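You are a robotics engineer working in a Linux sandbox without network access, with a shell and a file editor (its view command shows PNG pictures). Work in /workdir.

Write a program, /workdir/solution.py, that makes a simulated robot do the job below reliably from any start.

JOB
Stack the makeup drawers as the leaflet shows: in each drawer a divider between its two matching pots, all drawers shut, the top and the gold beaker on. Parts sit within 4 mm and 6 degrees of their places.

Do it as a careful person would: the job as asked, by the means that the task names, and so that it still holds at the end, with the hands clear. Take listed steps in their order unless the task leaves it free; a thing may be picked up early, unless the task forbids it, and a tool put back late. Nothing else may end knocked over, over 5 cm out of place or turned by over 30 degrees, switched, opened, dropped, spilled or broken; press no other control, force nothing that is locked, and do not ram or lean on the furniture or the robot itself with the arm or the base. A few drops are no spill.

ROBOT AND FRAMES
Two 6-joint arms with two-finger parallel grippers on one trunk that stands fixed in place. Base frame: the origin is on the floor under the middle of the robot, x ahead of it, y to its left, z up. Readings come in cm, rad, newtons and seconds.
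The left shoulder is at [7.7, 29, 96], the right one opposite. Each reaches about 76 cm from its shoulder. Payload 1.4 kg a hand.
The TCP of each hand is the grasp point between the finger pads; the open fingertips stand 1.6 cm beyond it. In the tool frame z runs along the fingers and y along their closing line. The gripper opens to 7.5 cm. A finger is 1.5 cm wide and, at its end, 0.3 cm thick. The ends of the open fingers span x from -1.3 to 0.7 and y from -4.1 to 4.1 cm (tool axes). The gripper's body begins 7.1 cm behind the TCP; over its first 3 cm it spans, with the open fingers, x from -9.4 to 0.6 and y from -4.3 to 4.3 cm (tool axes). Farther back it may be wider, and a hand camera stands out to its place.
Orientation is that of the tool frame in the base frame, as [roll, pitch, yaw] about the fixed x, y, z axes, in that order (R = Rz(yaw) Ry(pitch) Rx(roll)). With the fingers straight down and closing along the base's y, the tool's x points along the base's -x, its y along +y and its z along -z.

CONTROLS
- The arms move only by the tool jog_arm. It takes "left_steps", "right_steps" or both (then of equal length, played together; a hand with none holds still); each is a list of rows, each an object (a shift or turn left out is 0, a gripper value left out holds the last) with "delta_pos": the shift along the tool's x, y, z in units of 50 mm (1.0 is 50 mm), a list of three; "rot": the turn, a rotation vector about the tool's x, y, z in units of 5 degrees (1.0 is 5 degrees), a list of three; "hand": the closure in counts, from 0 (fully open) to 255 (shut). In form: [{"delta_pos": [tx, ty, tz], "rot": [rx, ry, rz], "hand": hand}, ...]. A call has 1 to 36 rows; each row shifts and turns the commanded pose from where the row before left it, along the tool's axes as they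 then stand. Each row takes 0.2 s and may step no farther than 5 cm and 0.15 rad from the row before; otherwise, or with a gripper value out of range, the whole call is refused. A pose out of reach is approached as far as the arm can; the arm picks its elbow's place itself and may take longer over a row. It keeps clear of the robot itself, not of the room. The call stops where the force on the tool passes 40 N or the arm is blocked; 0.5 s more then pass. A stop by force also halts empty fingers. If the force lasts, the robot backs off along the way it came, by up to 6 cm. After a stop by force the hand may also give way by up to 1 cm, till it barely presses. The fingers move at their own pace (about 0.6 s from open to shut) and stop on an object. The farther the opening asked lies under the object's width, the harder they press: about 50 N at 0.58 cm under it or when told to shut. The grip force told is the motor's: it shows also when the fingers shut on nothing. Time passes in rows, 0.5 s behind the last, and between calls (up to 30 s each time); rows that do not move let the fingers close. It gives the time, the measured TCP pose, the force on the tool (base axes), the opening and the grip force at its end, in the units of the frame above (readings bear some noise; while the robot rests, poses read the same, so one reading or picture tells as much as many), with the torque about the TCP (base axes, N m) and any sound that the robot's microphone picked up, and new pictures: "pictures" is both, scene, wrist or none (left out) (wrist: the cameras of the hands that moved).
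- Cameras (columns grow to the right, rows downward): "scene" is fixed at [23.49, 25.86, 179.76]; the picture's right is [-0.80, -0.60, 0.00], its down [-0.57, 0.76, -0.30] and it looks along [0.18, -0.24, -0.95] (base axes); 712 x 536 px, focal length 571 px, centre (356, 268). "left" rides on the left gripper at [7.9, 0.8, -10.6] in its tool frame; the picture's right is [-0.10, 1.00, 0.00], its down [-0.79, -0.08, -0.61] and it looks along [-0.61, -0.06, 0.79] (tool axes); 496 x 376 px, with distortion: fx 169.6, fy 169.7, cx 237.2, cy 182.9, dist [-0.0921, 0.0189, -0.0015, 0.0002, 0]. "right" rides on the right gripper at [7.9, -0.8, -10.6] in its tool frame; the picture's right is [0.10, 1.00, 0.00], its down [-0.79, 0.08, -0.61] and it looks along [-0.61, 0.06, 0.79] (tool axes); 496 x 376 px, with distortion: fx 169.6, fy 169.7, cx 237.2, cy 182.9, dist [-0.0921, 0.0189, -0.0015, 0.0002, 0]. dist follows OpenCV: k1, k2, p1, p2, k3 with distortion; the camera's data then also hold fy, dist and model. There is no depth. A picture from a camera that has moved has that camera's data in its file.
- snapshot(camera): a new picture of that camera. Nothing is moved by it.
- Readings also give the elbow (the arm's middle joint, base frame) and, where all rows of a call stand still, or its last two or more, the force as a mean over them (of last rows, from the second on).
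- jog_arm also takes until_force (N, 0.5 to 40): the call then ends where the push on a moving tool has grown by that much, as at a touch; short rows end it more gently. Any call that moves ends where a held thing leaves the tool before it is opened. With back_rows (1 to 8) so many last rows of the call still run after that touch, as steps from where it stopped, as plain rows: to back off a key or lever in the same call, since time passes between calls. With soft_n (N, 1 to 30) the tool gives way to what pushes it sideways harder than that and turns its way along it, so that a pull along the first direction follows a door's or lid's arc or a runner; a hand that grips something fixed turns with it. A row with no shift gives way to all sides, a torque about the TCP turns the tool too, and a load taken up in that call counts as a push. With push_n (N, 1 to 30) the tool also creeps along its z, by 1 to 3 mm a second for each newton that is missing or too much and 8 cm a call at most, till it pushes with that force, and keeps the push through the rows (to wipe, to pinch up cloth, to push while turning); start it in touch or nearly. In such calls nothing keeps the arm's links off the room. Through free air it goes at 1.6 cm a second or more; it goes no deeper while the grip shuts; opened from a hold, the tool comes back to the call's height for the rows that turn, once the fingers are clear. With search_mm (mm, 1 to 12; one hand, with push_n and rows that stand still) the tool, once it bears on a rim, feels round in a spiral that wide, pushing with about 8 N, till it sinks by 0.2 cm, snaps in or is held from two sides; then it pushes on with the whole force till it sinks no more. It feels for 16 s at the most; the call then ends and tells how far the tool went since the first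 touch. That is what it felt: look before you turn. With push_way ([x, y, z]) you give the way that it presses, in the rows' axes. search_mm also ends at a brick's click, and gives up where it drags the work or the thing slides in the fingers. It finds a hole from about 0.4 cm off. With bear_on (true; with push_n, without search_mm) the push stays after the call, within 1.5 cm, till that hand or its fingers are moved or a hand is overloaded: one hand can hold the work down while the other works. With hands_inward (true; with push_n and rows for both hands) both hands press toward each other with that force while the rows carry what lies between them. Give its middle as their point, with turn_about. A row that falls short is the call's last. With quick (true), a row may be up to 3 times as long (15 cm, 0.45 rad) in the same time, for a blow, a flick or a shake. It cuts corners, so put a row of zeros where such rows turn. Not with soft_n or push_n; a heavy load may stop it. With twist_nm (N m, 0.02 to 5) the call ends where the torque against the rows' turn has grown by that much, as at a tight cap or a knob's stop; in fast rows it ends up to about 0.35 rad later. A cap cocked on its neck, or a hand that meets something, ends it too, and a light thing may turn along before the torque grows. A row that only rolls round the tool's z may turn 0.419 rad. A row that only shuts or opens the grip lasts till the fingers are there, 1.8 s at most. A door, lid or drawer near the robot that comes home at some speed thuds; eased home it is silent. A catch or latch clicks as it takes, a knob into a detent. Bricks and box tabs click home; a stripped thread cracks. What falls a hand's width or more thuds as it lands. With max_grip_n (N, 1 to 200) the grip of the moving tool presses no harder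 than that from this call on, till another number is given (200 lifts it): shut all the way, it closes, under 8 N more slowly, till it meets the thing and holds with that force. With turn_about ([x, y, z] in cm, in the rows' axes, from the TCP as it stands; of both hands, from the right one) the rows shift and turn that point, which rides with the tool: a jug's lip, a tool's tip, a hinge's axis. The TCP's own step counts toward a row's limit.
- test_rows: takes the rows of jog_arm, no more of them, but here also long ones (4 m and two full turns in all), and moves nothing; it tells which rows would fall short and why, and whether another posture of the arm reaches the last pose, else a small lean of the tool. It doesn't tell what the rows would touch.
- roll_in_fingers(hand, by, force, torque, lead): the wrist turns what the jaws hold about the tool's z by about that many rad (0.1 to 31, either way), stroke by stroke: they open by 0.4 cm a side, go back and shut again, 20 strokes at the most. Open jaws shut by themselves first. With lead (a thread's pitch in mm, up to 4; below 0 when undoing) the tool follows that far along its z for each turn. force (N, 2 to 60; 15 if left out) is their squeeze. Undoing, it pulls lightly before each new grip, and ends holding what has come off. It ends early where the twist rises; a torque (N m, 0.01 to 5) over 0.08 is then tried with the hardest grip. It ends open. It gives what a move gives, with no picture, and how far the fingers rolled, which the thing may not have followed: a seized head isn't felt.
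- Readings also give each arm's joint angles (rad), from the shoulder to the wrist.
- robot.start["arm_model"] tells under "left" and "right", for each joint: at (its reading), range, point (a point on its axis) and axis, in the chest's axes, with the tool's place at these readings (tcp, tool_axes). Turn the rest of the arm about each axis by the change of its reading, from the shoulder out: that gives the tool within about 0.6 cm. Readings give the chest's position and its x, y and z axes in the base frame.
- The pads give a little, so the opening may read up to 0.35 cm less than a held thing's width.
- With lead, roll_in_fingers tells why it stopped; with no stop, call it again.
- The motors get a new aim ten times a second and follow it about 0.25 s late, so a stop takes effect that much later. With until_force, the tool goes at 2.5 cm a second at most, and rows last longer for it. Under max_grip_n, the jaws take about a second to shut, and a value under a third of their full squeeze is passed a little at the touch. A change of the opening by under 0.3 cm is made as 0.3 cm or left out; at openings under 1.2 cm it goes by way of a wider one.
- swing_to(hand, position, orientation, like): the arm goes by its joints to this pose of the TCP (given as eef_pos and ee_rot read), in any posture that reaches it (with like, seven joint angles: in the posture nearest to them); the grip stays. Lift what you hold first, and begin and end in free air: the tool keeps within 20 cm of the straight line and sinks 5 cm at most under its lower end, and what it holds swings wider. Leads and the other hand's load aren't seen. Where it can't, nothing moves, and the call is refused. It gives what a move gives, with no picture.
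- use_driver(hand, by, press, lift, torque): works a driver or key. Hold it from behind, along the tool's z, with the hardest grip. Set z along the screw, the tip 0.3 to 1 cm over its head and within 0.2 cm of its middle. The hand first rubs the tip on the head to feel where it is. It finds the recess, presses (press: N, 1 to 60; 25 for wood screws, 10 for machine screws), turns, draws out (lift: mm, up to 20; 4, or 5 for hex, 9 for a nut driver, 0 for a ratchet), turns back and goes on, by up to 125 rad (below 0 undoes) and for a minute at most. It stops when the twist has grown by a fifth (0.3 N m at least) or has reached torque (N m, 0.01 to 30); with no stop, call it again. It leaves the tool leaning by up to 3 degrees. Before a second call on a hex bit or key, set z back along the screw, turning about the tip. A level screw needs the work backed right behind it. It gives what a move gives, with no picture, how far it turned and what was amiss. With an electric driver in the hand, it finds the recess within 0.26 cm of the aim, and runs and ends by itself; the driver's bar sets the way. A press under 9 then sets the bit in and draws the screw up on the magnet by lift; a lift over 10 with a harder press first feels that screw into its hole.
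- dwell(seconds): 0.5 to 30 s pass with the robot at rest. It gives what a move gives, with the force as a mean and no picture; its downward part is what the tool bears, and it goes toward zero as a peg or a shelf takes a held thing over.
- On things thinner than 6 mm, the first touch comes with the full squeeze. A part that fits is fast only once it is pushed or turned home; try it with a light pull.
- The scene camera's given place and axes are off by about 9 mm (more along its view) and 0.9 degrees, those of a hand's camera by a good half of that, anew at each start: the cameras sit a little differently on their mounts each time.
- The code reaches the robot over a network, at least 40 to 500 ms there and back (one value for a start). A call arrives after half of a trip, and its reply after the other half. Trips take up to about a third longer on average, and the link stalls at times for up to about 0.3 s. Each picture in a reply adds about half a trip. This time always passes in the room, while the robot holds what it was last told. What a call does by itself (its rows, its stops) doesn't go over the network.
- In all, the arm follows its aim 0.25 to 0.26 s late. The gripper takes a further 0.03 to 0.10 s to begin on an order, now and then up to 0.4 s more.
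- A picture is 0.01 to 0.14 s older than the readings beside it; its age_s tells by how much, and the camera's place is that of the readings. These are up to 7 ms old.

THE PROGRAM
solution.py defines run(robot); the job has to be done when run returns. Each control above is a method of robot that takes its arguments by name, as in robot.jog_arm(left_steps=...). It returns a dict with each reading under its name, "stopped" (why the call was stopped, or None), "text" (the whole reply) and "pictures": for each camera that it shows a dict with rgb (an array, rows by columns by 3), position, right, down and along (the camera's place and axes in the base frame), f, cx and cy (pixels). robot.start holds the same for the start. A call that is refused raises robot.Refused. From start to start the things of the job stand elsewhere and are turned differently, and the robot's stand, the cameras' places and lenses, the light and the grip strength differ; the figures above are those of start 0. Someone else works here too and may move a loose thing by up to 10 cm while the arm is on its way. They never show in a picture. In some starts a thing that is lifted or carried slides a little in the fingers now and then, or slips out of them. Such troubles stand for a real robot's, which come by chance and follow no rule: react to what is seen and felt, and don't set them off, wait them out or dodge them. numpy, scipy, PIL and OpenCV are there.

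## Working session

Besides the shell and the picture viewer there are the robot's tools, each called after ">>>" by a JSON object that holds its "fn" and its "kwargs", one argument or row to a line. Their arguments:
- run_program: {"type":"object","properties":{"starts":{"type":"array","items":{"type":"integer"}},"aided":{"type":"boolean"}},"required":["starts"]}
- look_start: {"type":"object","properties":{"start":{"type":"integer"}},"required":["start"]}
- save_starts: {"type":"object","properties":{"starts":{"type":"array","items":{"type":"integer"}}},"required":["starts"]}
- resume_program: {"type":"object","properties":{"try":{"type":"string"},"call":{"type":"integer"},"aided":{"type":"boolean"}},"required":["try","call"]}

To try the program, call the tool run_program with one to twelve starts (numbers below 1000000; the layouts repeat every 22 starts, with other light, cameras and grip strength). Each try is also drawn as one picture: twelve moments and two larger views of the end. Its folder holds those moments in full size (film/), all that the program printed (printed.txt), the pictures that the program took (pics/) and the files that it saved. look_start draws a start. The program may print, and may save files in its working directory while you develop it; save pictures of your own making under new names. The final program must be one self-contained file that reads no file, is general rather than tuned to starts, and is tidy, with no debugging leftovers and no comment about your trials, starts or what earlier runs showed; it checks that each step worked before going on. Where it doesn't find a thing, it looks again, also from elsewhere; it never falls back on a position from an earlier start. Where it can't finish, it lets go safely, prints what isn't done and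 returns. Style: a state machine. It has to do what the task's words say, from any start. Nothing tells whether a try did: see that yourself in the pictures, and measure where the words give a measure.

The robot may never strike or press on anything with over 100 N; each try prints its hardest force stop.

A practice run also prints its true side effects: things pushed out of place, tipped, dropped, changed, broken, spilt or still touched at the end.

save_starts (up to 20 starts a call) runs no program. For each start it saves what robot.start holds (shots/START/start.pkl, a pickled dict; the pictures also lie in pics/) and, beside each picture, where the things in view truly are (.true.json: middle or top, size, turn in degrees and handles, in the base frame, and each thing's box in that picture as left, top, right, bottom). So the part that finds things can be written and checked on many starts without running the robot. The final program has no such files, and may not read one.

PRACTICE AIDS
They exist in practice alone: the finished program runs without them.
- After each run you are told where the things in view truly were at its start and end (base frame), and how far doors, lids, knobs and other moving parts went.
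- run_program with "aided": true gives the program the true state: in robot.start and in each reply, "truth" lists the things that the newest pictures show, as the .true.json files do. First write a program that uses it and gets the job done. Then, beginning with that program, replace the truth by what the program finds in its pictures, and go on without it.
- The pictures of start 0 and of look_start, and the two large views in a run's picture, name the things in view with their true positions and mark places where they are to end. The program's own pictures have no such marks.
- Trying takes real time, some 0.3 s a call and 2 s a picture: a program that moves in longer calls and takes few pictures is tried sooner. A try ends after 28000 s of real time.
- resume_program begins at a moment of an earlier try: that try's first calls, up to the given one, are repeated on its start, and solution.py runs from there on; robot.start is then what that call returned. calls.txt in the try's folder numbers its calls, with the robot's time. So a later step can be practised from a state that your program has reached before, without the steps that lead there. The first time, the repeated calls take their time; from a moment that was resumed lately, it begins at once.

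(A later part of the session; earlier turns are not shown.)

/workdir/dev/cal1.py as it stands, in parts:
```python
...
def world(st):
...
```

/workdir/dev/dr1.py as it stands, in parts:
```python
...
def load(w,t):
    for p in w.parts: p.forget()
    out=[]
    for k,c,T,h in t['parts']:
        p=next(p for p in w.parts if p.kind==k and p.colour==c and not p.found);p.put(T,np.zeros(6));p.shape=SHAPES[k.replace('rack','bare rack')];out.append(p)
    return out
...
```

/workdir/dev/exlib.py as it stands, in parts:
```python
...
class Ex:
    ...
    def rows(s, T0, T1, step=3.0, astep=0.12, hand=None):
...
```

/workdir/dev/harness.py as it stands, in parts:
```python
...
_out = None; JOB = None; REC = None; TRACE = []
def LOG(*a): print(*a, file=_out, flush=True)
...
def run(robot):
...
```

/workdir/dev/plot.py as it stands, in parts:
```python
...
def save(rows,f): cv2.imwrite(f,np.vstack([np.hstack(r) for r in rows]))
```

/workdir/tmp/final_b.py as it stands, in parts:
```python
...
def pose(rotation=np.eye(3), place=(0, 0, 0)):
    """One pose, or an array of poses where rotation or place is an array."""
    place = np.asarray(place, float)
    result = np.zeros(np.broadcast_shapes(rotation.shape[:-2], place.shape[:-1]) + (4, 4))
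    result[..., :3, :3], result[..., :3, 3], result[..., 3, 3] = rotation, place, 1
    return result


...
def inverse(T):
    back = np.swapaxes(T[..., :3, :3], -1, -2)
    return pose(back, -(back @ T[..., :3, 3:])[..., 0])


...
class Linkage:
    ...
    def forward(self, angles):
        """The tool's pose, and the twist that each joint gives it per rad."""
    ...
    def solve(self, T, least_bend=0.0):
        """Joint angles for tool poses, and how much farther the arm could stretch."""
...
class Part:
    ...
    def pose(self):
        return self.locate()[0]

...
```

```bash
cd /workdir; cat src/d_world.py
```

```text
# ---------------------------------------------------------------------------------- what is where

DRAWER_COLOURS = ('yellow', 'blue', 'pink')
TABLE_GRID = np.stack(np.meshgrid(np.arange(12, 80, 0.5), np.arange(-66, 66, 0.5), MAT_TOP), -1).reshape(-1, 3)
GRID_SHAPE = (264, 136)
MAT_SIZE = np.array([34, 88])
ARM_REACH = 70
# How far a held part may move in the tool's frame between two pictures: as a rule, and at worst.
CREEP = spread((0.05, 0.01, 0.05), np.array([0.1, 0.6, 0.1]))
SLIP = spread((0.5, 0.1, 0.5), np.array([1, 10, 1]))
LEAN = spread(0, np.array([0, 5, 0]))
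NO_MATCH = 0.08
GOOD_MATCH = 0.22
SURE_MATCH = 0.3
CLEAR_MATCH = 0.42
NEAR = 36
KNOB_AND_SIDES = np.array([patch(np.r_[-0.25, 0, 0.25] + x, (-5.2, -5, -4.8), 1.65) for x in (0, -1.3, 1.3)])
DRAWN_OUT = covariance(spread((0, 0.8, 0), 0))
MODEL_ERROR = covariance(spread(0.015, 0.1))


class Part:
    """A part of the job. Its pose is kept relative to its holder: an arm, the tower's base or the room."""

    def __init__(self, kind, colour, estimate):
        self.kind, self.colour, self.shape, self.estimate = kind, colour, SHAPES[kind], estimate
        self.name = f'{colour} {kind}'
        self.patches = [(colour if name == 'own' else name, points) for name, points in self.shape.patches.items()]
        self.slot = estimate.add(np.zeros(6))
        self.holder = self.rest = self.fell_from = None
        self.facing = self.merit = 0.0
        self.seated, self.mirages = False, []

    @property
    def found(self):
        return self.rest is not None

    @property
    def loose(self):
        return not self.holder and not self.seated

    @property
    def doubtful(self):
        """Whether it is loose, and no near picture shows it clearly."""
        return self.loose and self.merit < CLEAR_MATCH

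    @property
    def relative(self):
        return self.rest @ from_twist(self.estimate.mean[self.slot])

    @property
    def pose(self):
        return self.locate()[0]

    def locate(self):
        T, jacobian = self.holder.locate() if self.holder else (np.eye(4), np.zeros((6, len(self.estimate.mean))))
        T = T @ self.relative
        jacobian[:, self.slot] = adjoint(T)
        return T, jacobian

    def put(self, T, sd, holder=None):
        self.holder, self.rest = holder, inverse(holder.locate()[0]) @ T if holder else T
        self.estimate.reset(self.slot, sd)

    def forget(self):
        self.holder, self.rest, self.merit = None, None, 0.0

    def lose_sight(self):
        """Forgets a part on the table. One that was on the tower is suspected there, in any attitude."""
        if self.holder:
            self.fell_from, self.merit = self.pose, 0.0
            self.put(self.pose, spread(0.5, 4))
        else:
            self.forget()

    def doubt(self, sd, frame=np.eye(4)):
        """Allows for an unseen move, with standard deviations in a frame on the part."""
        self.estimate.fade(self.slot, 1, covariance(sd, frame))

    def relabel(self, angle):
        """Turns the part's own axes about its upright."""
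        self.rest = self.rest @ pose(spin(Z, angle))
        self.estimate.remap(self.slot, adjoint(pose(spin(Z, -angle))))

    def turn_round(self):
        self.facing *= -1
        self.relabel(np.pi)


class World:
    """The parts, and how pictures improve what is known of them and of the cameras."""

    def __init__(self, robot):
        self.robot, self.estimate = robot, Filter()
        self.arms = [Arm(robot, side, self.estimate) for side in ('left', 'right')]
        self.scene_slot = self.estimate.add(spread((0.9, 0.9, 1.5), 0.9))
        self.casts = {camera: [] for camera in ('scene', 'left', 'right')}
        self.scene_told = self.view(robot.start, 'scene').told
        self.mat_rays = np.zeros((0, 3))
        kinds = [('base', 'wood'), ('top', 'wood'), ('frame', 'wood'), ('frame', 'wood')]
        kinds += [('drawer', colour) for colour in DRAWER_COLOURS] + [('beaker', 'gold')]
        kinds += [('pot', colour) for colour in DRAWER_COLOURS * 2] + [('rack', 'black')] + [('divider', 'white')] * 3
        self.parts = [Part(kind, colour, self.estimate) for kind, colour in kinds]
        self.base, self.rack = self.parts[0], self.parts[-4]

    def known(self):
        return [part for part in self.parts if part.found]

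    def view(self, reply, camera):
        return View(reply['pictures'][camera], self.casts[camera])

    def scene_camera(self):
        T = self.scene_told @ from_twist(self.estimate.mean[self.scene_slot])
        return T, self.estimate.jacobian(self.scene_slot, adjoint(T))

    # The mat

    def mat(self):
        """The pose and the size of as much of the mat as has been seen."""
        eye = self.scene_camera()[0]
        rays = self.mat_rays @ eye[:3, :3].T
        rim = eye[:2, 3] + rays[:, :2] * (MAT_TOP - eye[2, 3]) / rays[:, 2:]
        middle, size, angle = cv2.minAreaRect(rim.astype(np.float32)) if len(rim) else ((45, 0), (0, 0), 0)
        quarters = round(angle / 90)
        return pose(spin(Z, (angle - 90 * quarters) * DEG), (*middle, 0)), np.roll(size, quarters)

    def find_mat(self, view, eye, reach=np.inf):
        """Adds to the mat's outline while that is too small. It is kept as rays of the scene camera."""
        if (self.mat()[1] > 0.97 * MAT_SIZE).all():
            return
        local = carry(inverse(eye), TABLE_GRID)
        green = view.shows(local) & view.has_colour('green', local) & (length(local) < reach)
        green = cv2.morphologyEx(green.reshape(GRID_SHAPE).astype(np.uint8), cv2.MORPH_OPEN, np.ones((3, 3)))
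        _, labels, stats, _ = cv2.connectedComponentsWithStats(green)
        pieces = [i for i in range(1, len(stats)) if stats[i, 4] > max(0.05 * stats[1:, 4].max(), 200)]
        points = TABLE_GRID[np.isin(labels, pieces).ravel() & self.near_mat(TABLE_GRID, 3)]
        if len(points):
            rim = points[cv2.convexHull(points[:, :2].astype(np.float32), returnPoints=False).ravel()]
            self.mat_rays = np.vstack([self.mat_rays, carry(inverse(self.scene_camera()[0]), rim)])

    def on_mat(self, shape, T, margin):
        """Whether the whole foot of a shape stands on the mat, for one pose or for each of many."""
        mat, size = self.mat()
        return (np.abs(carry(inverse(mat) @ T, shape.foot)[..., :2]) < size / 2 - margin).all((-1, -2))

    def near_mat(self, points, margin):
        """Which points lie within a margin of the mat, or of where the unseen rest of it may be."""
        mat, size = self.mat()
        return (np.abs(carry(inverse(mat), points)[:, :2]) < np.maximum(size, MAT_SIZE) - size / 2 + margin).all(1)

    def racked(self, part, T):
        return (part.kind == 'divider' and self.rack.found
                and (np.abs((inverse(self.rack.pose) @ T)[:2, 3]) < (5, 1.5)).all())

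    def lay(self, part, T, sd, turn_sd):
        """Notes a part as standing near T: level if it is all on the mat, else perhaps over the mat's edge."""
        level, racked = self.on_mat(part.shape, T, 0.3), self.racked(part, T)
        foot = MAT_TOP + 0.4 * racked - 0.3 * (not level)
        height, tilt = (0.04, 0.25) if level else (0.3, 4)
        part.put(pose(spin(Z, yaw_of(T)), (*T[:2, 3], foot)), spread((sd, sd, height), np.r_[tilt, tilt, turn_sd]))
        part.doubt(racked * LEAN)

    # Following parts by their edges

    def in_sight(self, view, eye, part, T, points=None):
        """Which of a part's points, by default those on its edges, a camera can see if the part stands at T."""
        shape, viewpoint = part.shape, (inverse(T) @ eye)[:3, 3]
        points, seen = (shape.points, shape.edges_from(viewpoint)) if points is None else (points, True)
        seen = seen & view.shows(carry(inverse(eye) @ T, points)) & ~shape.hides(points, viewpoint, -0.02)
        for other in self.known():
            if other is not part and seen.any():
                back = inverse(other.pose)
                if length((back @ T)[:3, 3]) < 24:
                    seen[seen] = ~other.shape.hides(carry(back @ T, points[seen]), (back @ eye)[:3, 3], 0.03)
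        return seen

    def colour_share(self, view, eye, part, T):
        """How far the part shows the colours that it should have. Its own colour counts the most."""
        result = 1.0
        for (colour, points), least in zip(part.patches, (0.25,) if part.holder else (0.25, 0.45)):
            rays = (inverse(T) @ eye)[:3, 3] - points
            points = points[self.in_sight(view, eye, part, T, points + 0.05 * Z) & (rays[:, 2] > 0.3 * length(rays))]
            if len(points) > 2:
                share = view.has_colour(colour, carry(inverse(eye) @ T, points)).mean()
                result *= min(1, least + 1.5 * (1 - least) * share)
        return result

    def relation(self, camera, part):
        """The part's pose in the camera's frame, with the Jacobian and covariance of its twist."""
        (eye, eye_jacobian), (T, jacobian) = camera(), part.locate()
        jacobian = adjoint(inverse(T)) @ (jacobian - eye_jacobian)
        return inverse(eye) @ T, jacobian, self.estimate.spread_of(jacobian) + MODEL_ERROR

    def fit(self, view, eye, part, T, cov, glimpse=False):
        """Looks for the part near the pose T. Returns its twist from there, the covariance and a merit.

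        Returns None if too little of it is in sight. A glimpse counts on request, if it matches well.
        """
        shape, relative = part.shape, inverse(eye) @ T
        fewest = FEWEST_POINTS if glimpse else shape.fewest
        seen = self.in_sight(view, eye, part, T)
        if seen.sum() < fewest:
            return None
        twist = view.seek(relative, shape.points[seen], shape.directions[seen], cov)
        if length(twist) > 0.2:
            seen = self.in_sight(view, eye, part, T @ from_twist(twist))
        if seen.sum() < fewest:
            return None
        points, directions = shape.points[seen], shape.directions[seen]
        twist, after = view.refine(relative, points, directions, cov, twist)
        relative = relative @ from_twist(twist)
        points, directions = carry(relative, points), directions @ relative[:3, :3].T
        merit = view.edge_score(points, view.edge_bins(points, directions), EDGE_BLURS[-1])
        merit *= self.colour_share(view, eye, part, eye @ relative)
        return (twist, after, merit) if seen.sum() >= shape.fewest or merit > SURE_MATCH else None

    def knob_evidence(self, view, eye, part, T):
        """From -1 to 1, how clearly a drawer at T shows a brass knob that stands out. 0 if that place is hidden."""
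        if not self.in_sight(view, eye, part, T, np.vstack(KNOB_AND_SIDES[1:]) - 0.3 * Z).all():
            return 0
        points = carry(inverse(eye) @ T, KNOB_AND_SIDES)
        knob, *sides = (view.tints(group).mean(0) for group in points)
        contrast = length(sides - knob).min()
        return np.clip((contrast - 0.13) / 0.1, -1, float(view.has_colour('brass', points[0]).any()))

    def front_evidence(self, view, eye, part, T, merit):
        """How much a picture speaks for the part standing at T, and not the other way round."""
        reverse = T @ pose(spin(Z, np.pi))
        if part.kind == 'drawer':
            knobs = self.knob_evidence(view, eye, part, T) - self.knob_evidence(view, eye, part, reverse)
            return 0.2 * knobs * (merit > SURE_MATCH)
        result = self.fit(view, eye, part, reverse, covariance(spread(0.1, 1)))
        return merit - result[2] if result and max(merit, result[2]) > SURE_MATCH else 0

    def follow(self, view, camera, part):
        """Improves the estimates by one part in one picture. Returns how well it matched, None if not in sight."""
        _, jacobian, cov = self.relation(camera, part)
        result = self.fit(view, camera()[0], part, part.pose, cov, glimpse=True)
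        if result is None:
            return None
        twist, after, merit = result
        if part.shape.turns == 1 and part.loose and part.facing < 0.5:
            part.facing += self.front_evidence(view, camera()[0], part, part.pose @ from_twist(twist), merit)
            if part.facing < -0.05:
                part.turn_round()
                return self.follow(view, camera, part)
        if merit > GOOD_MATCH:
            self.estimate.absorb(jacobian, cov, twist, after)
        part.merit = max(merit, part.merit - 0.1) if merit > GOOD_MATCH else merit
        return merit

    def align(self, view, camera):
        """Roughly corrects a camera's pose by all standing parts at once."""
        eye = camera()[0]
        sight = [(part, self.in_sight(view, eye, part, part.pose)) for part in self.known()
                 if not isinstance(part.holder, Arm) and length(part.pose[:3, 3] - eye[:3, 3]) < 48]
        if sum(seen.sum() for _, seen in sight) < 100:
            return
        anchor = max(sight, key=lambda pair: pair[1].sum())[0]
        relative, jacobian, cov = self.relation(camera, anchor)
        if np.trace(cov[:3, :3]) < 0.45 ** 2:
            return
        moves = [(inverse(anchor.pose) @ part.pose, part.shape, seen) for part, seen in sight]
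        points = np.vstack([carry(T, shape.points[seen]) for T, shape, seen in moves])
        directions = np.vstack([shape.directions[seen] @ T[:3, :3].T for T, shape, seen in moves])
        twist = view.seek(relative, points, directions, cov)
        after = np.linalg.inv(np.linalg.inv(cov) + np.diag(spread(0.25, 0.8) ** -2))
        self.estimate.absorb(jacobian, cov, twist, after)

    def hand_view(self, arm, reply):
        """The picture of an arm's camera, with the gripper left out."""
        view = self.view(reply, arm.side)
        to_eye = inverse(arm.camera()[0]) @ arm.tool
        for piece in (FINGER[:2], FINGER[1:]):
            for finger in fingers(piece.reshape(-1, 3), arm.opening):
                view.cover(carry(to_eye, finger))
        view.cover(carry(to_eye, np.array([(x, y, z) for x, y in oblong(3.2, 6.2, (-2.2, 0)) for z in (-5.4, -16)])))
        return view

    def find_fingers(self, arm, reply):
        """Measures where the camera sits on the gripper by the outline of the open fingers."""
        view = self.view(reply, arm.side)
        share = np.linspace(0.03, 0.97, 14)[:, None, None]
        starts, ends = FINGER[[0, 0, 1, 1], [1, 3, 1, 3]], FINGER[[1, 1, 2, 2], [1, 3, 1, 3]]
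        points = fingers((starts + (ends - starts) * share).reshape(-1, 3), arm.opening).reshape(-1, 3)
        directions = fingers(np.tile(ends - starts, (len(share), 1)), 0).reshape(-1, 3)
        directions /= length(directions)[:, None]
        (eye, eye_jacobian), (tool, jacobian) = arm.camera(), arm.locate()
        jacobian = adjoint(inverse(tool)) @ (jacobian - eye_jacobian)
        cov, relative = self.estimate.spread_of(jacobian) + covariance(spread(0.04, 0.01)), inverse(eye) @ tool
        twist, after = view.refine(relative, points, directions, cov, view.seek(relative, points, directions, cov))
        self.estimate.absorb(jacobian, cov, twist, after)

    def observe(self, view, camera):
        """Follows all parts that a picture shows, the nearest first. Returns how well each matched."""
        self.align(view, camera)
        eye = camera()[0][:3, 3]
        near = sorted(self.known(), key=lambda part: length(part.pose[:3, 3] - eye) - part.shape.size[0])
        merits = {part: self.follow(view, camera, part) for part in near if length(part.pose[:3, 3] - eye) < NEAR}
        self.drop_doubles()
        return merits

    def drop_doubles(self):
        """Forgets the less certain of two loose parts that are thought to be in one place."""
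        loose = sorted((part for part in self.known() if part.loose), key=lambda part: part.merit)
        for weak, strong in itertools.combinations(loose, 2):
            if weak.found and weak.colour == strong.colour and length((weak.pose - strong.pose)[:3, 3]) < 3:
                weak.forget()

    def look(self, arm, reply):
        """Takes in the picture that came with a move. Returns it, and how well each part matched."""
        view, held = self.hand_view(arm, reply), arm.held
        if held:
            held.doubt(CREEP, inverse(held.relative))
        if held and held.kind == 'divider':
            self.check_divider(view, arm.camera()[0], held)
        merits = self.observe(view, arm.camera)
        if held and not self.shows_little(held) and (merits[held] or 0) < CLEAR_MATCH:
            self.check_load(view, arm.camera, held, merits[held] or 0)
        for part, merit in merits.items():
            if part.kind == 'drawer' and part.seated and merit is not None and merit < CLEAR_MATCH:
                self.check_drawer(view, arm.camera, part, merit)
        return view, merits

    def shows_little(self, load):
        """Whether a held part shows too little outline to tell a slide by, as a pot does once it is in a drawer."""
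        drawers = [(part.shape, part.pose) for part in self.known() if part.kind == 'drawer']
        sunk = overlap(carry(load.pose, load.shape.foot), drawers, 1.2) > 1
        return load.kind == 'divider' or load.kind == 'pot' and sunk

    def check_load(self, view, camera, part, merit):
        """Notes a held part as having slid in the fingers, as long as the picture matches clearly better that way."""
        for _ in range(3):
            slide = covariance(SLIP, inverse(part.relative))
            result = self.fit(view, camera()[0], part, part.pose, self.relation(camera, part)[2] + slide, glimpse=True)
            slid = result and result[2] > max(merit + 0.1, GOOD_MATCH)
            if slid or merit < GOOD_MATCH:
                part.doubt(SLIP, inverse(part.relative))
            if not slid:
                return
            self.estimate.absorb(*self.relation(camera, part)[1:], *result[:2])
            merit = result[2]

    def check_divider(self, view, eye, divider):
        """A held divider is seen edge-on. Notes it as having slid, if its near end stops short or runs on."""
        relative = inverse(eye) @ divider.pose
        tip, drops = np.sign(inverse(relative)[1, 3]) * 3.58 * Y, np.arange(-1.3, 1.5, 0.03)
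        tints = view.tints(carry(relative, tip - np.outer(drops, Z)))
        change = length(tints - np.median(tints[:10], axis=0))
        contrast = change[np.argmax(change > 0.1):][:12].max()
        drop = drops[np.argmax(change > contrast / 2)]
        if contrast > 0.22 and abs(drop) > 0.3 and self.in_sight(view, eye, divider, divider.pose, [tip] - 0.3 * Z):
            slopes = view.pixel_jacobian(relative, tip[None])[0, :, 1:3]
            slopes = slopes[:, 1] @ slopes
            weights = slopes * np.square([0.1, 0.35])
            divider.rest = divider.rest @ shift(0, *-drop * slopes[1] * weights / (weights @ slopes))

    def check_drawer(self, view, camera, drawer, merit):
        """Notes a seated drawer as having slid, if a picture from above matches clearly better that way."""
        eye, T = camera()[0], drawer.pose
        if (eye - T)[2, 3] > 0.75 * length((eye - T)[:3, 3]):
            result = self.fit(view, eye, drawer, T, self.relation(camera, drawer)[2] + DRAWN_OUT)
            if result and abs(result[0][1]) > 0.3 and result[2] > max(merit + 0.12, CLEAR_MATCH):
                along = min(result[0][1], DRAWER_SHUT - drawer.relative[1, 3])
                drawer.put(T @ shift(y=along), spread((0.03, 0.05, 0.02), 0.2), self.base)

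    # Finding parts anywhere on the table

    def free_places(self, view, eye, part):
        """The places on the table that show the part's colour and are not taken by another part."""
        tops = carry(inverse(eye), TABLE_GRID + part.shape.patches['own'][0, 2] * Z)
        coloured = (view.shows(tops) & view.has_colour(part.colour, tops)).reshape(GRID_SHAPE).astype(np.float32)
        near = cv2.blur(coloured, (5, 5)).ravel() > (0.12 if part.kind == 'divider' else 0.4)
        places = TABLE_GRID[near & (length(tops) < 0.22 * view.focal[0] + 15)]
        places = places[np.min([length((places - arm.linkage.foot)[:, :2]) for arm in self.arms], 0) < ARM_REACH]
        # Black and white are too common around the mat to be looked for there.
        places = places[self.near_mat(places, -2 if part.colour in ('black', 'white') else 14)]
        far = length(places - eye[:3, 3]) > NEAR
        free = ~far | (length(places[:, None] - np.reshape(part.mirages, (-1, 3))) > 3).all(1)
        for other in self.known():
            if other is part or isinstance(other.holder, Arm) or {other.kind, part.kind} == {'rack', 'divider'}:
                continue
            beside = (np.abs(carry(inverse(other.pose), places)[:, :2]) > other.shape.size[:2] + 0.8).any(1)
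            # Parts of one colour look alike from afar, so a near picture may take one for another.
            free &= beside | ~far & (other.doubtful and other.colour == part.colour and other.kind != part.kind)
        return places[free]

    def free_slots(self, part):
        slots = [self.rack.pose @ shift(x, 0, 0.4) for x in RACK_SLOTS if self.rack.found and part.kind == 'divider']
        others = [other for other in self.known() if other.kind == 'divider' and other is not part]
        return [T for T in slots if all(length((other.pose - T)[:3, 3]) > 1.5 for other in others)]

    def standing_poses(self, view, eye, part):
        yaws = np.arange(0, 360 / part.shape.turns, 360 if part.shape.turns == ROUND else 7.5) * DEG
        return pose(spin(Z, yaws)[:, None], self.free_places(view, eye, part)).reshape(-1, 4, 4)

    def fallen_poses(self, view, part):
        """Random poses in which a part may have come to rest, leaning on others or lying on its side."""
        shape, count = part.shape, 40000
        xs, ys, tilts, yaws = view.random.normal(size=(4, count))
        lying = view.random.random(count) < (1 if shape.turns == ROUND else 0.4)
        yaws = yaw_of(part.fell_from) + yaws * np.where(lying, 180 if shape.turns == ROUND else 20, 12) * DEG
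        axes = np.where(lying, 0, view.random.uniform(0, 2 * np.pi, count))
        tilts = np.where(lying, np.sign(tilts) * 90, 20 * tilts) * DEG
        poses = pose(spin(Z, yaws + axes) @ spin(X, tilts) @ spin(Z, -axes),
                     part.fell_from[:3, 3] + np.c_[xs, ys, 0 * xs] * np.c_[2.5 + 4 * lying])
        others = [(other.shape, other.pose) for other in self.known()
                  if other is not part and length((other.pose - part.fell_from)[:2, 3]) < 20]
        hull = np.vstack([shape.underside, shape.foot + shape.size[2] * Z])
        return raised(poses, overlap(carry(poses, hull), others, 0.5))

    def guesses(self, view, eye, part, poses, lowest):
        """The few of the poses at which the picture shows the part's colours, and its edges above some height."""
        shape, to_eye = part.shape, inverse(eye)
        shares = [view.has_colour(colour, carry(to_eye @ poses, points)).mean(-1) for colour, points in part.patches]
        order = np.argsort(-sum(shares))
        order = order[shares[0][order] > 0.5][:8000]
        poses, share = poses[order], sum(shares)[order]
        upper = np.flatnonzero(shape.points[:, 2] >= lowest - 0.01)
        upper = upper[::len(upper) // 70 + 1]
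        points = carry(to_eye @ poses, shape.points[upper])
        bins = view.edge_bins(points, shape.directions[upper] @ np.swapaxes((to_eye @ poses)[:, :3, :3], 1, 2))
        poses = poses[np.argsort(-view.edge_score(points, bins, 2.5) - 0.4 * share)]
        best = []
        while len(poses) and len(best) < 8:
            best.append(poses[0])
            poses = poses[(length(poses[:, :3, 3] - poses[0, :3, 3]) > 2) | (poses[:, :3, 0] @ poses[0, :3, 0] < 0.8)]
        return best

    def best_match(self, view, eye, part, guesses, doubt=None):
        results = [(0, None)]
        for T in guesses:
            tilt = 1 if self.on_mat(part.shape, T, 0.3) else 4
            usual = spread((0.35, 0.35, 0.6), np.r_[tilt, tilt, 4]) + self.racked(part, T) * LEAN
            result = self.fit(view, eye, part, T, covariance(usual if doubt is None else doubt))
            if result:
                results.append((result[2], T @ from_twist(result[0])))
        return max(results, key=lambda result: result[0])

    def match_standing(self, view, eye, part):
        """The part's best match upright on the table. The rack counts as full until a divider has been found."""
        if part is self.rack and not any(other.kind == 'divider' for other in self.known()):
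            part.shape = FULL_RACK
        poses, top = self.standing_poses(view, eye, part), part.shape.patches['own'][0, 2]
        result = self.best_match(view, eye, part, self.guesses(view, eye, part, poses, top))
        part.shape = SHAPES[part.kind]
        return result

    def match_fallen(self, view, eye, part):
        """The part's best match in any attitude near where it left the hand, if it did."""
        if part.fell_from is None or length((part.fell_from - eye)[:3, 3]) > NEAR:
            return 0, None
        guesses = self.guesses(view, eye, part, self.fallen_poses(view, part), 0)
        return self.best_match(view, eye, part, guesses, spread(0.8, 6))

    def search(self, view, camera, part, anywhere=False):
        """Searches a picture for a part. Notes it where it matches better than where it was thought to be.

        Dividers are looked for in the rack, and anywhere else only on request.
        """
        eye, least = camera()[0], max(CLEAR_MATCH, part.merit + 0.05) if part.found else SURE_MATCH
        merit, T = self.best_match(view, eye, part, self.free_slots(part))
        if part.kind != 'divider' or anywhere and merit < least:
            least = max(least, CLEAR_MATCH * (part.kind == 'divider'))
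            merit, T = self.match_standing(view, eye, part)
        fallen_match = self.match_fallen(view, eye, part)
        fallen = fallen_match[0] > max(merit + 0.05, CLEAR_MATCH - 0.05)
        if fallen:
            merit, T = fallen_match
        if merit < least or self.in_sight(view, eye, part, T).sum() < FEWEST_POINTS:
            return False
        self.note_found(view, camera, part, T, merit, fallen)
        self.drop_doubles()
        return part.found

    def note_found(self, view, camera, part, T, merit, fallen):
        eye = camera()[0]
        seen = self.in_sight(view, eye, part, T)
        if fallen:
            part.put(T, spread(1, 5))
        else:
            self.lay(part, T, 2.5, 10)
        relative, jacobian, cov = self.relation(camera, part)
        points, directions = part.shape.points[seen], part.shape.directions[seen]
        twist, after = view.refine(relative, points, directions, cov, to_twist(inverse(part.pose) @ T))
        self.estimate.absorb(jacobian, cov, twist, after)
        # What was seen only from afar still has to be seen from near.
        part.merit = min(merit, 0.36 if length(T[:3, 3] - eye[:3, 3]) > NEAR else 1)
        part.facing = 0.5 * self.front_evidence(view, eye, part, T, merit) if part.shape.turns == 1 else 0.0
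        if part.facing < 0:
            part.turn_round()
```

```bash
cd /workdir; cat > /tmp/m2.py <<'E'
from PIL import Image, ImageDraw
import sys,glob
box=tuple(map(int,sys.argv[2].split(','))); ns=sys.argv[3:]
W=496; H=int(W*(box[3]-box[1])/(box[2]-box[0]))
ims=[Image.open(glob.glob(f'runs/{sys.argv[1]}/pics/{int(n):03d}_*.png')[0]).convert('RGB').crop(box).resize((W,H),Image.BICUBIC) for n in ns]
M=Image.new('RGB',(W*3,H*((len(ns)+2)//3)))
for i,im in enumerate(ims):
    ImageDraw.Draw(im).text((4,4),ns[i],fill=(255,255,0)); M.paste(im,((i%3)*W,(i//3)*H))
M.save('tmp/s.png')
E
python /tmp/m2.py 039_start4412 130,40,400,250 192 195 197 237 240 288 289 294 302
```

```text
(no output)
```

View /workdir/tmp/s.png

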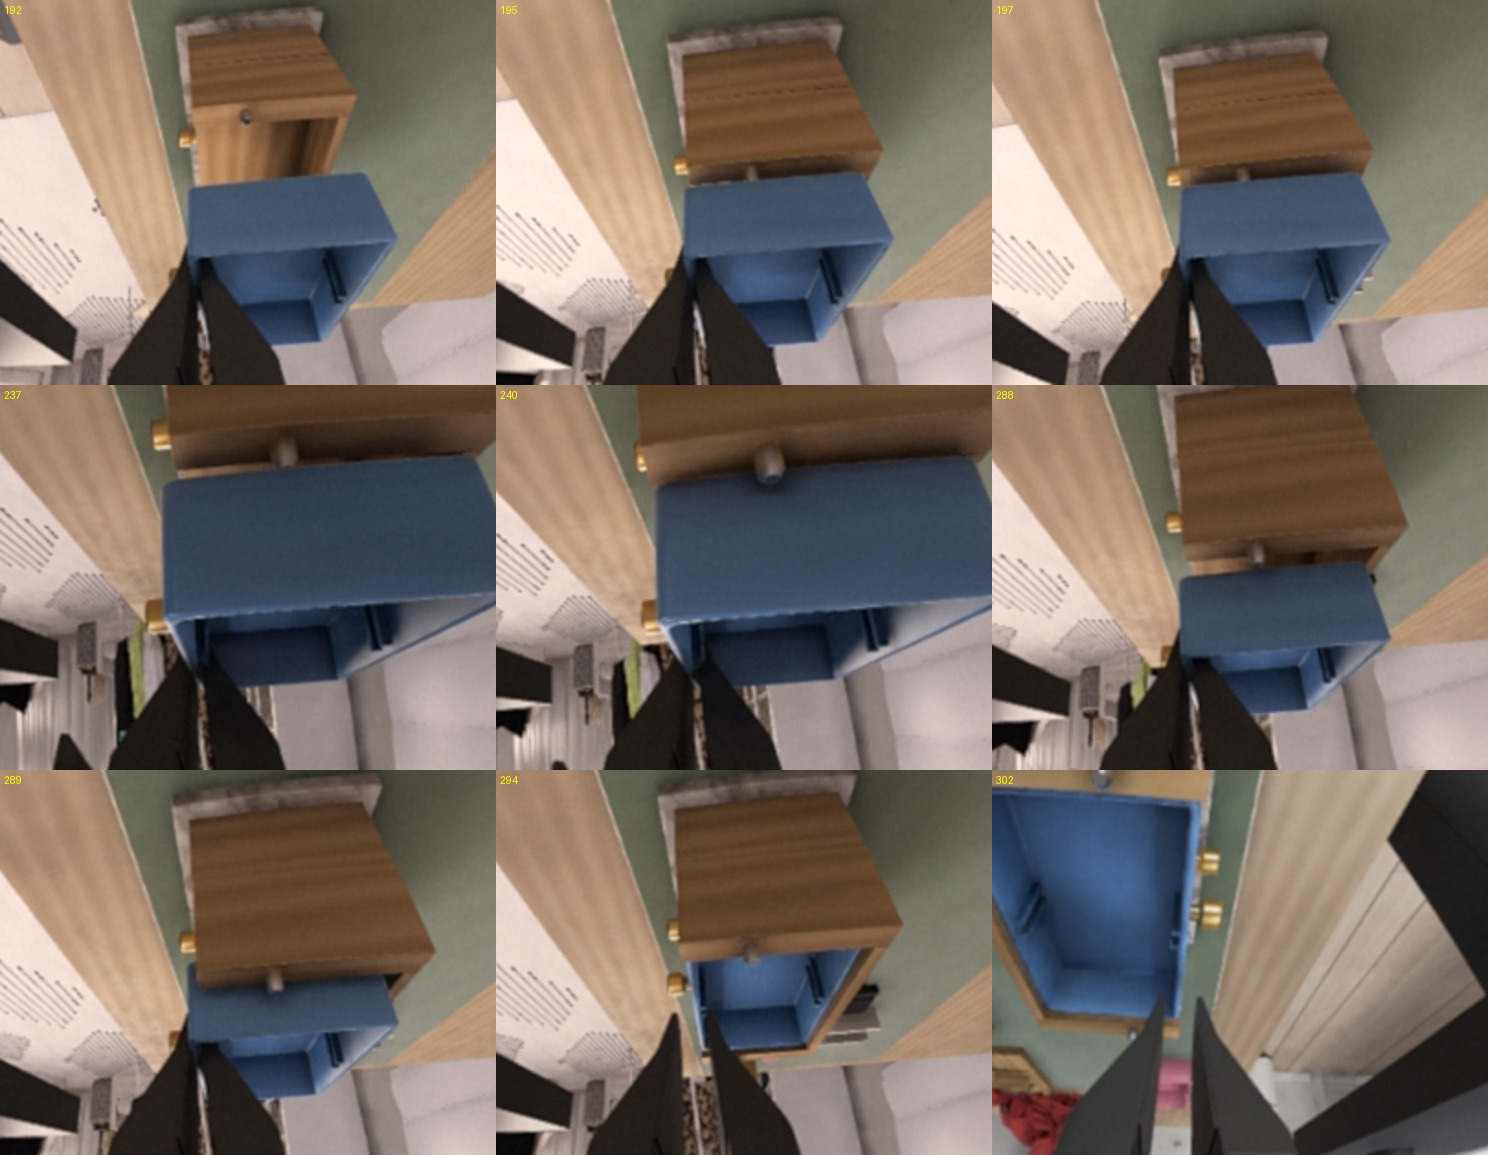

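```bash
cd /workdir; sed -n '/^class Step/,/^class Transfer/p' src/e_plan.py; grep -n "DRAWER_SHUT" src/*.py | head -3; sed -n '/^class Shape/,/^SHAPES/p' src/b_shapes.py | head -170
```

```text
class Step:
    """One part of the leaflet: its seat on the part below, and the height at which it first meets that part."""

    def __init__(self, kind, colour, support=None, seat=np.eye(4), mouth=0.0):
        self.kind, self.name, self.support, self.seat, self.mouth = kind, f'{colour} {kind}', support, seat, mouth
        self.in_tower = support.in_tower @ seat if support else seat
        self.landing = shift(y=LANDINGS.get(kind, 0))
        self.hover = mouth + (2.8 if kind in LEEWAYS else 2)
        self.leeway, self.headroom = LEEWAYS.get(kind, (0.4, 0.45))
        self.put_down_cost = 25 if kind == 'divider' else 6
        self.part = None

    def __str__(self):
        return f'{self.name} at {self.in_tower[2, 3]:.0f} cm'

    @property
    def done(self):
        return self.part is not None and self.part.seated

    def ways_in(self, misses):
        """Lists of offsets from the seat that lead from just above the mouth to inside it.

        The misses are the offsets at which earlier tries got stuck.
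        """
        if self.kind == 'drawer':
            return [self.dipping(end, 5.78, 5 * DEG, 0.1, 0) for end in (X, -X)]
        if self.kind == 'divider':
            # A held divider's length is seen poorly, so each new try starts somewhere else along it,
            # and against the side to which it slid off.
            along = (-0.15, -0.05, 0.1, -0.4, -0.15)[len(misses) % 5]
            across = np.clip(-0.5 * misses[-1][0, 3], -0.15, 0.15) if misses else 0
            return [shift(across) @ self.dipping(Y, 3.55, 4 * DEG, 0.04, along)]
        return [raised(self.landing, np.array([self.mouth + 0.8, max(self.mouth - 1.3, -0.4)]))]

    def dipping(self, end, half, angle, play, aside):
        """One end dips in and slides up to the wall, which then guides the other end in."""
        tilted = pose(spin(np.cross(Z, end), angle), half * np.sin(angle) * Z)
        stages = ((tilted, aside - play - 0.14, 0.55), (tilted, aside - play - 0.14, -0.5),
                  (tilted, aside + play + 0.14, -0.5), (np.eye(4), play + 0.08, -0.7), (np.eye(4), 0, -1.3))
        return np.array([self.landing @ pose(place=along * end + (self.mouth + up) * Z) @ T for T, along, up in stages])


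def leaflet():
    steps = [Step('base', 'wood')]
    frame, foot = steps[0], PLINTH
    for colour in DRAWER_COLOURS:
        drawer = Step('drawer', colour, frame, shift(0, DRAWER_SHUT, foot + FRAME_FLOOR), LEVEL - FRAME_FLOOR)
        steps += [drawer, Step('divider', 'white', drawer, shift(z=DRAWER_FLOOR), 3.3)]
        steps += [Step('pot', colour, drawer, shift(x, 0, DRAWER_FLOOR), 3.3) for x in (-2.88, 2.88)]
        kind = 'top' if colour == DRAWER_COLOURS[-1] else 'frame'
        frame, foot = Step(kind, 'wood', frame, shift(z=foot + LEVEL), 0.8), 0
        steps.append(frame)
    return steps + [Step('beaker', 'gold', frame, shift(-3.3, 0, 0.6), 0.7)]


class Transfer:
src/b_shapes.py:9:DRAWER_SHUT = -0.32
src/d_world.py:365:                along = min(result[0][1], DRAWER_SHUT - drawer.relative[1, 3])
src/e_plan.py:119:        drawer = Step('drawer', colour, frame, shift(0, DRAWER_SHUT, foot + FRAME_FLOOR), LEVEL - FRAME_FLOOR)
class Shape:
    """Edges and colour patches to see a part by, solid boxes to keep clear of, and how many turns look alike."""

    def __init__(self, edges, solids, patches, turns=1):
        edges = np.array(edges, float)
        along = edges[:, 1] - edges[:, 0]
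        counts = np.maximum(5 if turns == 2 else 1, (length(along) / 0.35).astype(int))
        share = np.concatenate([np.arange(1, n + 1) / (n + 1) for n in counts])
        owner = np.repeat(np.arange(len(edges)), counts)
        self.points = edges[owner, 0] + along[owner] * share[:, None]
        self.directions = along[owner] / length(along[owner])[:, None]
        self.fewest = FEWEST_POINTS if turns == ROUND else max(FEWEST_POINTS, len(owner) // 10)
        self.solids = np.array(solids, float)
        self.size = np.abs(self.solids).max((0, 1))
        # How much lower the part may hang after a slide in the fingers.
        self.sway = 0.35 * self.size[:2].max()
        self.foot = np.array([(*corner, 0) for corner in oblong(*self.solids[:, 1, :2].max(0))])
        xs, ys = (np.linspace(-half, half, int(half) + 2) for half in self.size[:2])
        self.underside = np.array(patch(xs, ys, 0))
        self.patches = {colour: np.array(points, float) for colour, points in patches.items()}
        self.turns = turns

    def depth_in(self, points, margins):
        """How far points would have to rise to clear the solids, when those are wider by the points' margins."""
        depth = np.full(points.shape[:-1], -np.inf)
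        margins = np.broadcast_to(margins, depth.shape)[..., None]
        near = (np.abs(points[..., :2]) < self.size[:2] + margins).all(-1)
        close, margins = points[near][:, None], margins[near][:, None]
        over = (close[..., :2] > self.solids[:, 0, :2] - margins) & (close[..., :2] < self.solids[:, 1, :2] + margins)
        depth[near] = np.where(over.all(-1), self.solids[:, 1, 2] - close[..., 2], -np.inf).max(-1)
        return depth

    def edges_from(self, eye):
        """Which points lie on an edge as seen from there. A round wall has an upright one where the eye grazes it."""
        if self.turns != ROUND:
            return True
        outward, ray = self.points[:, :2], eye[:2] - self.points[:, :2]
        facing = (outward * ray).sum(1) / length(outward) / length(ray)
        on_top = self.points[:, 2] > self.size[2] - 0.01
        return np.where(self.directions[:, 2] > 0.9, np.abs(facing) < 0.09, on_top | (facing > 0))

    def hides(self, points, eye, margin):
        """Which of the points lie behind a solid that has grown by the margin."""
        ray = eye - points
        ray = np.where(np.abs(ray) < 1e-9, 1e-9, ray)
        near = (self.solids[:, None, 0] - margin - points) / ray
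        far = (self.solids[:, None, 1] + margin - points) / ray
        enter, leave = np.minimum(near, far).max(-1), np.maximum(near, far).min(-1)
        return ((leave > np.maximum(enter, 0)) & (enter < 1)).any(0)


def overlap(points, obstacles, margin):
    """How far each set of points would have to rise to clear the obstacles, given as (shape, pose)."""
    depths = [shape.depth_in(carry(inverse(T), points), margin).max(-1) for shape, T in obstacles]
    return np.max(depths + [MAT_TOP - points[..., 2].min(-1)], axis=0)


def drawer_shape():
    x, y, z, wall = 5.78, 3.885, 3.48, 0.265
    inside = oblong(x - wall, y - wall)
    edges = block_edges(oblong(x, y), 0, z) + outline(inside, z)
    solids = [((-x, -y, 0), (x, y, DRAWER_FLOOR)), ((-x, -y, 0), (wall - x, y, z)), ((x - wall, -y, 0), (x, y, z)),
              ((-x, -y, 0), (x, wall - y, z)), ((-x, y - wall, 0), (x, y, z)),
              ((-0.52, -y, 0), (0.52, -3.25, 3.2)), ((-0.52, 3.25, 0), (0.52, y, 3.2)),
              ((-0.4, -5.4, 1.2), (0.4, -4.6, 2.0))]
    return Shape(edges, solids, {'own': patch((-4.6, -2, 2, 4.6), (-2.8, 0, 2.8), z)})


def frame_shape(foot=0.0):
    x, y, z, side, back, floor = 7.07, 4.235, foot + 4.5, 1.19, 0.58, foot + FRAME_FLOOR
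    walls = [(-x, -y), (side - x, -y), (side - x, y - back), (x - side, y - back), (x - side, -y),
             (x, -y), (x, y), (-x, y)]
    edges = (outline(walls, z) + uprights(walls, floor, z) + outline(oblong(x, y), foot)
             + outline(walls[1:5], floor))
    solids = [((-x, -y, foot), (x, y, floor)), ((-x, -y, foot), (side - x, y, z)),
              ((x - side, -y, foot), (x, y, z)), ((-x, y - back, foot), (x, y, z))]
    solids += [((pin - 0.25, -1.72, z), (pin + 0.25, -1.22, z + 0.85)) for pin in (-6.5, 6.5)]
    patches = {'own': patch((-6.5, 6.5), (-3.5, 0.5, 2, 3.5), z) + patch((-4, 0, 4), (-2, 2), floor)}
    rim = patch((-6, -3, 0, 3, 6), (-4.7, 4.7), foot) + patch((-7.5, 7.5), (-3, 0, 3), foot)
    patches['marble' if foot else 'not marble'] = rim
    if foot:
        edges += outline(oblong(7.81, 5.01), 0) + outline(oblong(7.81, 5.01), foot - 0.1)
        solids.append(((-7.81, -5.01, 0), (7.81, 5.01, foot - 0.1)))
    return Shape(edges, solids, patches)


def top_shape():
    x, y, z, fin = 7.08, 4.26, 1.28, 3.62
    edges = (block_edges(oblong(x, y), 0, z) + block_edges(oblong(0.275, 2.95), z, fin)
             + outline(ring(2.28, (-3.3, 0)), z) + outline(oblong(2.22, 3.21, (3.3, 0)), z))
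    solids = [((-x, -y, 0), (x, y, z)), ((-0.275, -2.95, 0), (0.275, 2.95, fin))]
    return Shape(edges, solids, {'own': patch((-6.3, -3.3, 3.3, 6.3), (-3.5, 0, 3.5), z)})


def divider_shape():
    x, y, z = 0.2, 3.55, 3.1
    return Shape(block_edges(oblong(x, y), 0, z), [((-x, -y, 0), (x, y, z))],
                 {'own': patch((0,), (-3.1, -2.4, -1.7, 1.7, 2.4, 3.1), z)}, turns=2)


def rack_shape(filled=()):
    x, y, z = 5.2, 2.0, 1.15
    edges, solids = block_edges(oblong(x, y), 0, z), [((-x, -y, 0), (x, y, z))]
    for slot in filled:
        edges += block_edges(oblong(0.2, 3.55, (slot, 0)), 0.4, 3.5)
        solids.append(((slot - 0.2, -3.55, 0.4), (slot + 0.2, 3.55, 3.5)))
    return Shape(edges, solids,
                 {'own': patch((-4.8, -2.7, -2, -1.3, 1.3, 2, 2.7, 4.8), (-1.3, 0, 1.3), z),
                  'green': patch((-2.5, -1.5, 1.5, 2.5), (-3.2, 3.2), 0) + patch((-6.5, 6.5), (-1, 1), 0),
                  'white': patch(RACK_SLOTS, (-3, -1, 1, 3), 3.2)}, turns=2)


def round_shape(edges, radius, z, patch_radius):
    corners = (radius - 0.05) * spin(Z, np.array([18, 45, 72]) * DEG)[:, :2, 0]
    solids = [((-x, -y, 0), (x, y, z)) for x, y in corners]
    return Shape(edges, solids, {'own': [(*point, z) for point in ring(patch_radius, count=12)]}, ROUND)


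def pot_shape():
    radius, z = 1.92, 2.67
    edges = (outline(ring(radius), z) + outline(ring(radius), 1.57) + outline(ring(1.88), 0.08)
             + uprights(ring(radius), 0.2, 2.5))
    return round_shape(edges, radius, z, 1.4)


def beaker_shape():
    radius, z = 2.15, 7.0
    edges = block_edges(ring(radius), 0, z) + outline(ring(radius - 0.25), z)
    return round_shape(edges, radius, z, 1.5)


SHAPES = {'base': frame_shape(PLINTH), 'frame': frame_shape(), 'top': top_shape(), 'drawer': drawer_shape(),
```

>>> {"fn": "save_starts", "kwargs": {
  "starts": [4412]
}}

```text
shots/4412: start.pkl, pics/000_scene.true.json, pics/000_right.true.json, pics/000_left.true.json
```

```bash
cd /workdir; cat > dev/replay.py <<'E'
# replay.py RUN [srcdir]: feeds a run's saved pictures to the program again (with the logging harness) -> tmp/rp/log.txt
import sys,glob,os,json,pickle
RUN=glob.glob('/workdir/runs/'+sys.argv[1])[0]; SRC=sys.argv[2] if len(sys.argv)>2 else '/workdir/src'
for _f in sorted(glob.glob(SRC+'/*.py')): exec(compile(open(_f).read(),_f,'exec'))
DROPS=[]; STOPS=0
exec(open('/workdir/dev/harness.py').read()); STOP_AFTER=99; RESUME=''
class Mock:
    class Refused(Exception): pass
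    def __init__(s):
        s.start=pickle.load(open('/workdir/shots/%s/start.pkl'%RUN.split('start')[-1],'rb'))
        s.files=[f for f in sorted(glob.glob(RUN+'/pics/*.json')) if '/000_' not in f and 'true' not in f]; s.state=dict(s.start)
        s.state.update(stopped=None,text='')
    def pic(s,cam):
        if not s.files: raise KeyboardInterrupt
        f=s.files.pop(0)
        if cam not in f.split('/')[-1]: LOG('OUT OF STEP',cam,f); raise KeyboardInterrupt
        d=json.load(open(f)); d['rgb']=cv2.imread(f[:-4]+'png')[...,::-1].copy(); _out.write(f.split('/')[-1][:3]); return d
    def snapshot(s,camera): return dict(pictures={camera:s.pic(camera)})
    def jog_arm(s,**k):
        side='left' if 'left_steps' in k else 'right'; rows=k[side+'_steps']; arm=JOB.world.arms[side=='right']; r=s.state
        if 'hand' in rows[0]: r[side+'_width']=JOB.plan.width-.03 if rows[0]['hand']==255 else 7.5*(1-rows[0]['hand']/255)
        T=arm.reading if len(rows)==1 and 'hand' in rows[0] else arm.linkage.forward(arm.linkage.solve(arm.aim)[0]+arm.sag)[0]
        r['pictures']={}
        if k.get('pictures'):
            d=r['pictures'][side]=s.pic(side); u,_,v=np.linalg.svd(np.array([d['right'],d['down'],d['along']]).T)
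            T=pose(u@v,d['position'])@inverse(arm.mount)
        r[side+'_eef_pos']=T[:3,3].round(2).tolist(); r[side+'_ee_rot']=Rotation.from_matrix(T[:3,:3]).as_euler('xyz').round(3).tolist(); r[side+'_contact_force']=[0,0,0]
        return dict(r)
    def swing_to(s,**k): return dict(s.state)
os.makedirs('/workdir/tmp/rp',exist_ok=True); os.chdir('/workdir/tmp/rp'); os.system('rm -f *')
run(Mock())
E
ls shots/4412 2>/dev/null
```

```text
pics
start.pkl
```

```bash
cd /workdir; time python dev/replay.py 039_start4412 2>&1 | tail -5; wc -l tmp/rp/log.txt; sed -n '/frame at 6/,$p' tmp/rp/log.txt | cut -c1-170 | head -60
```

```text
62 tmp/rp/log.txt
real	0m33.162s
user	0m32.721s
sys	0m0.419s
```

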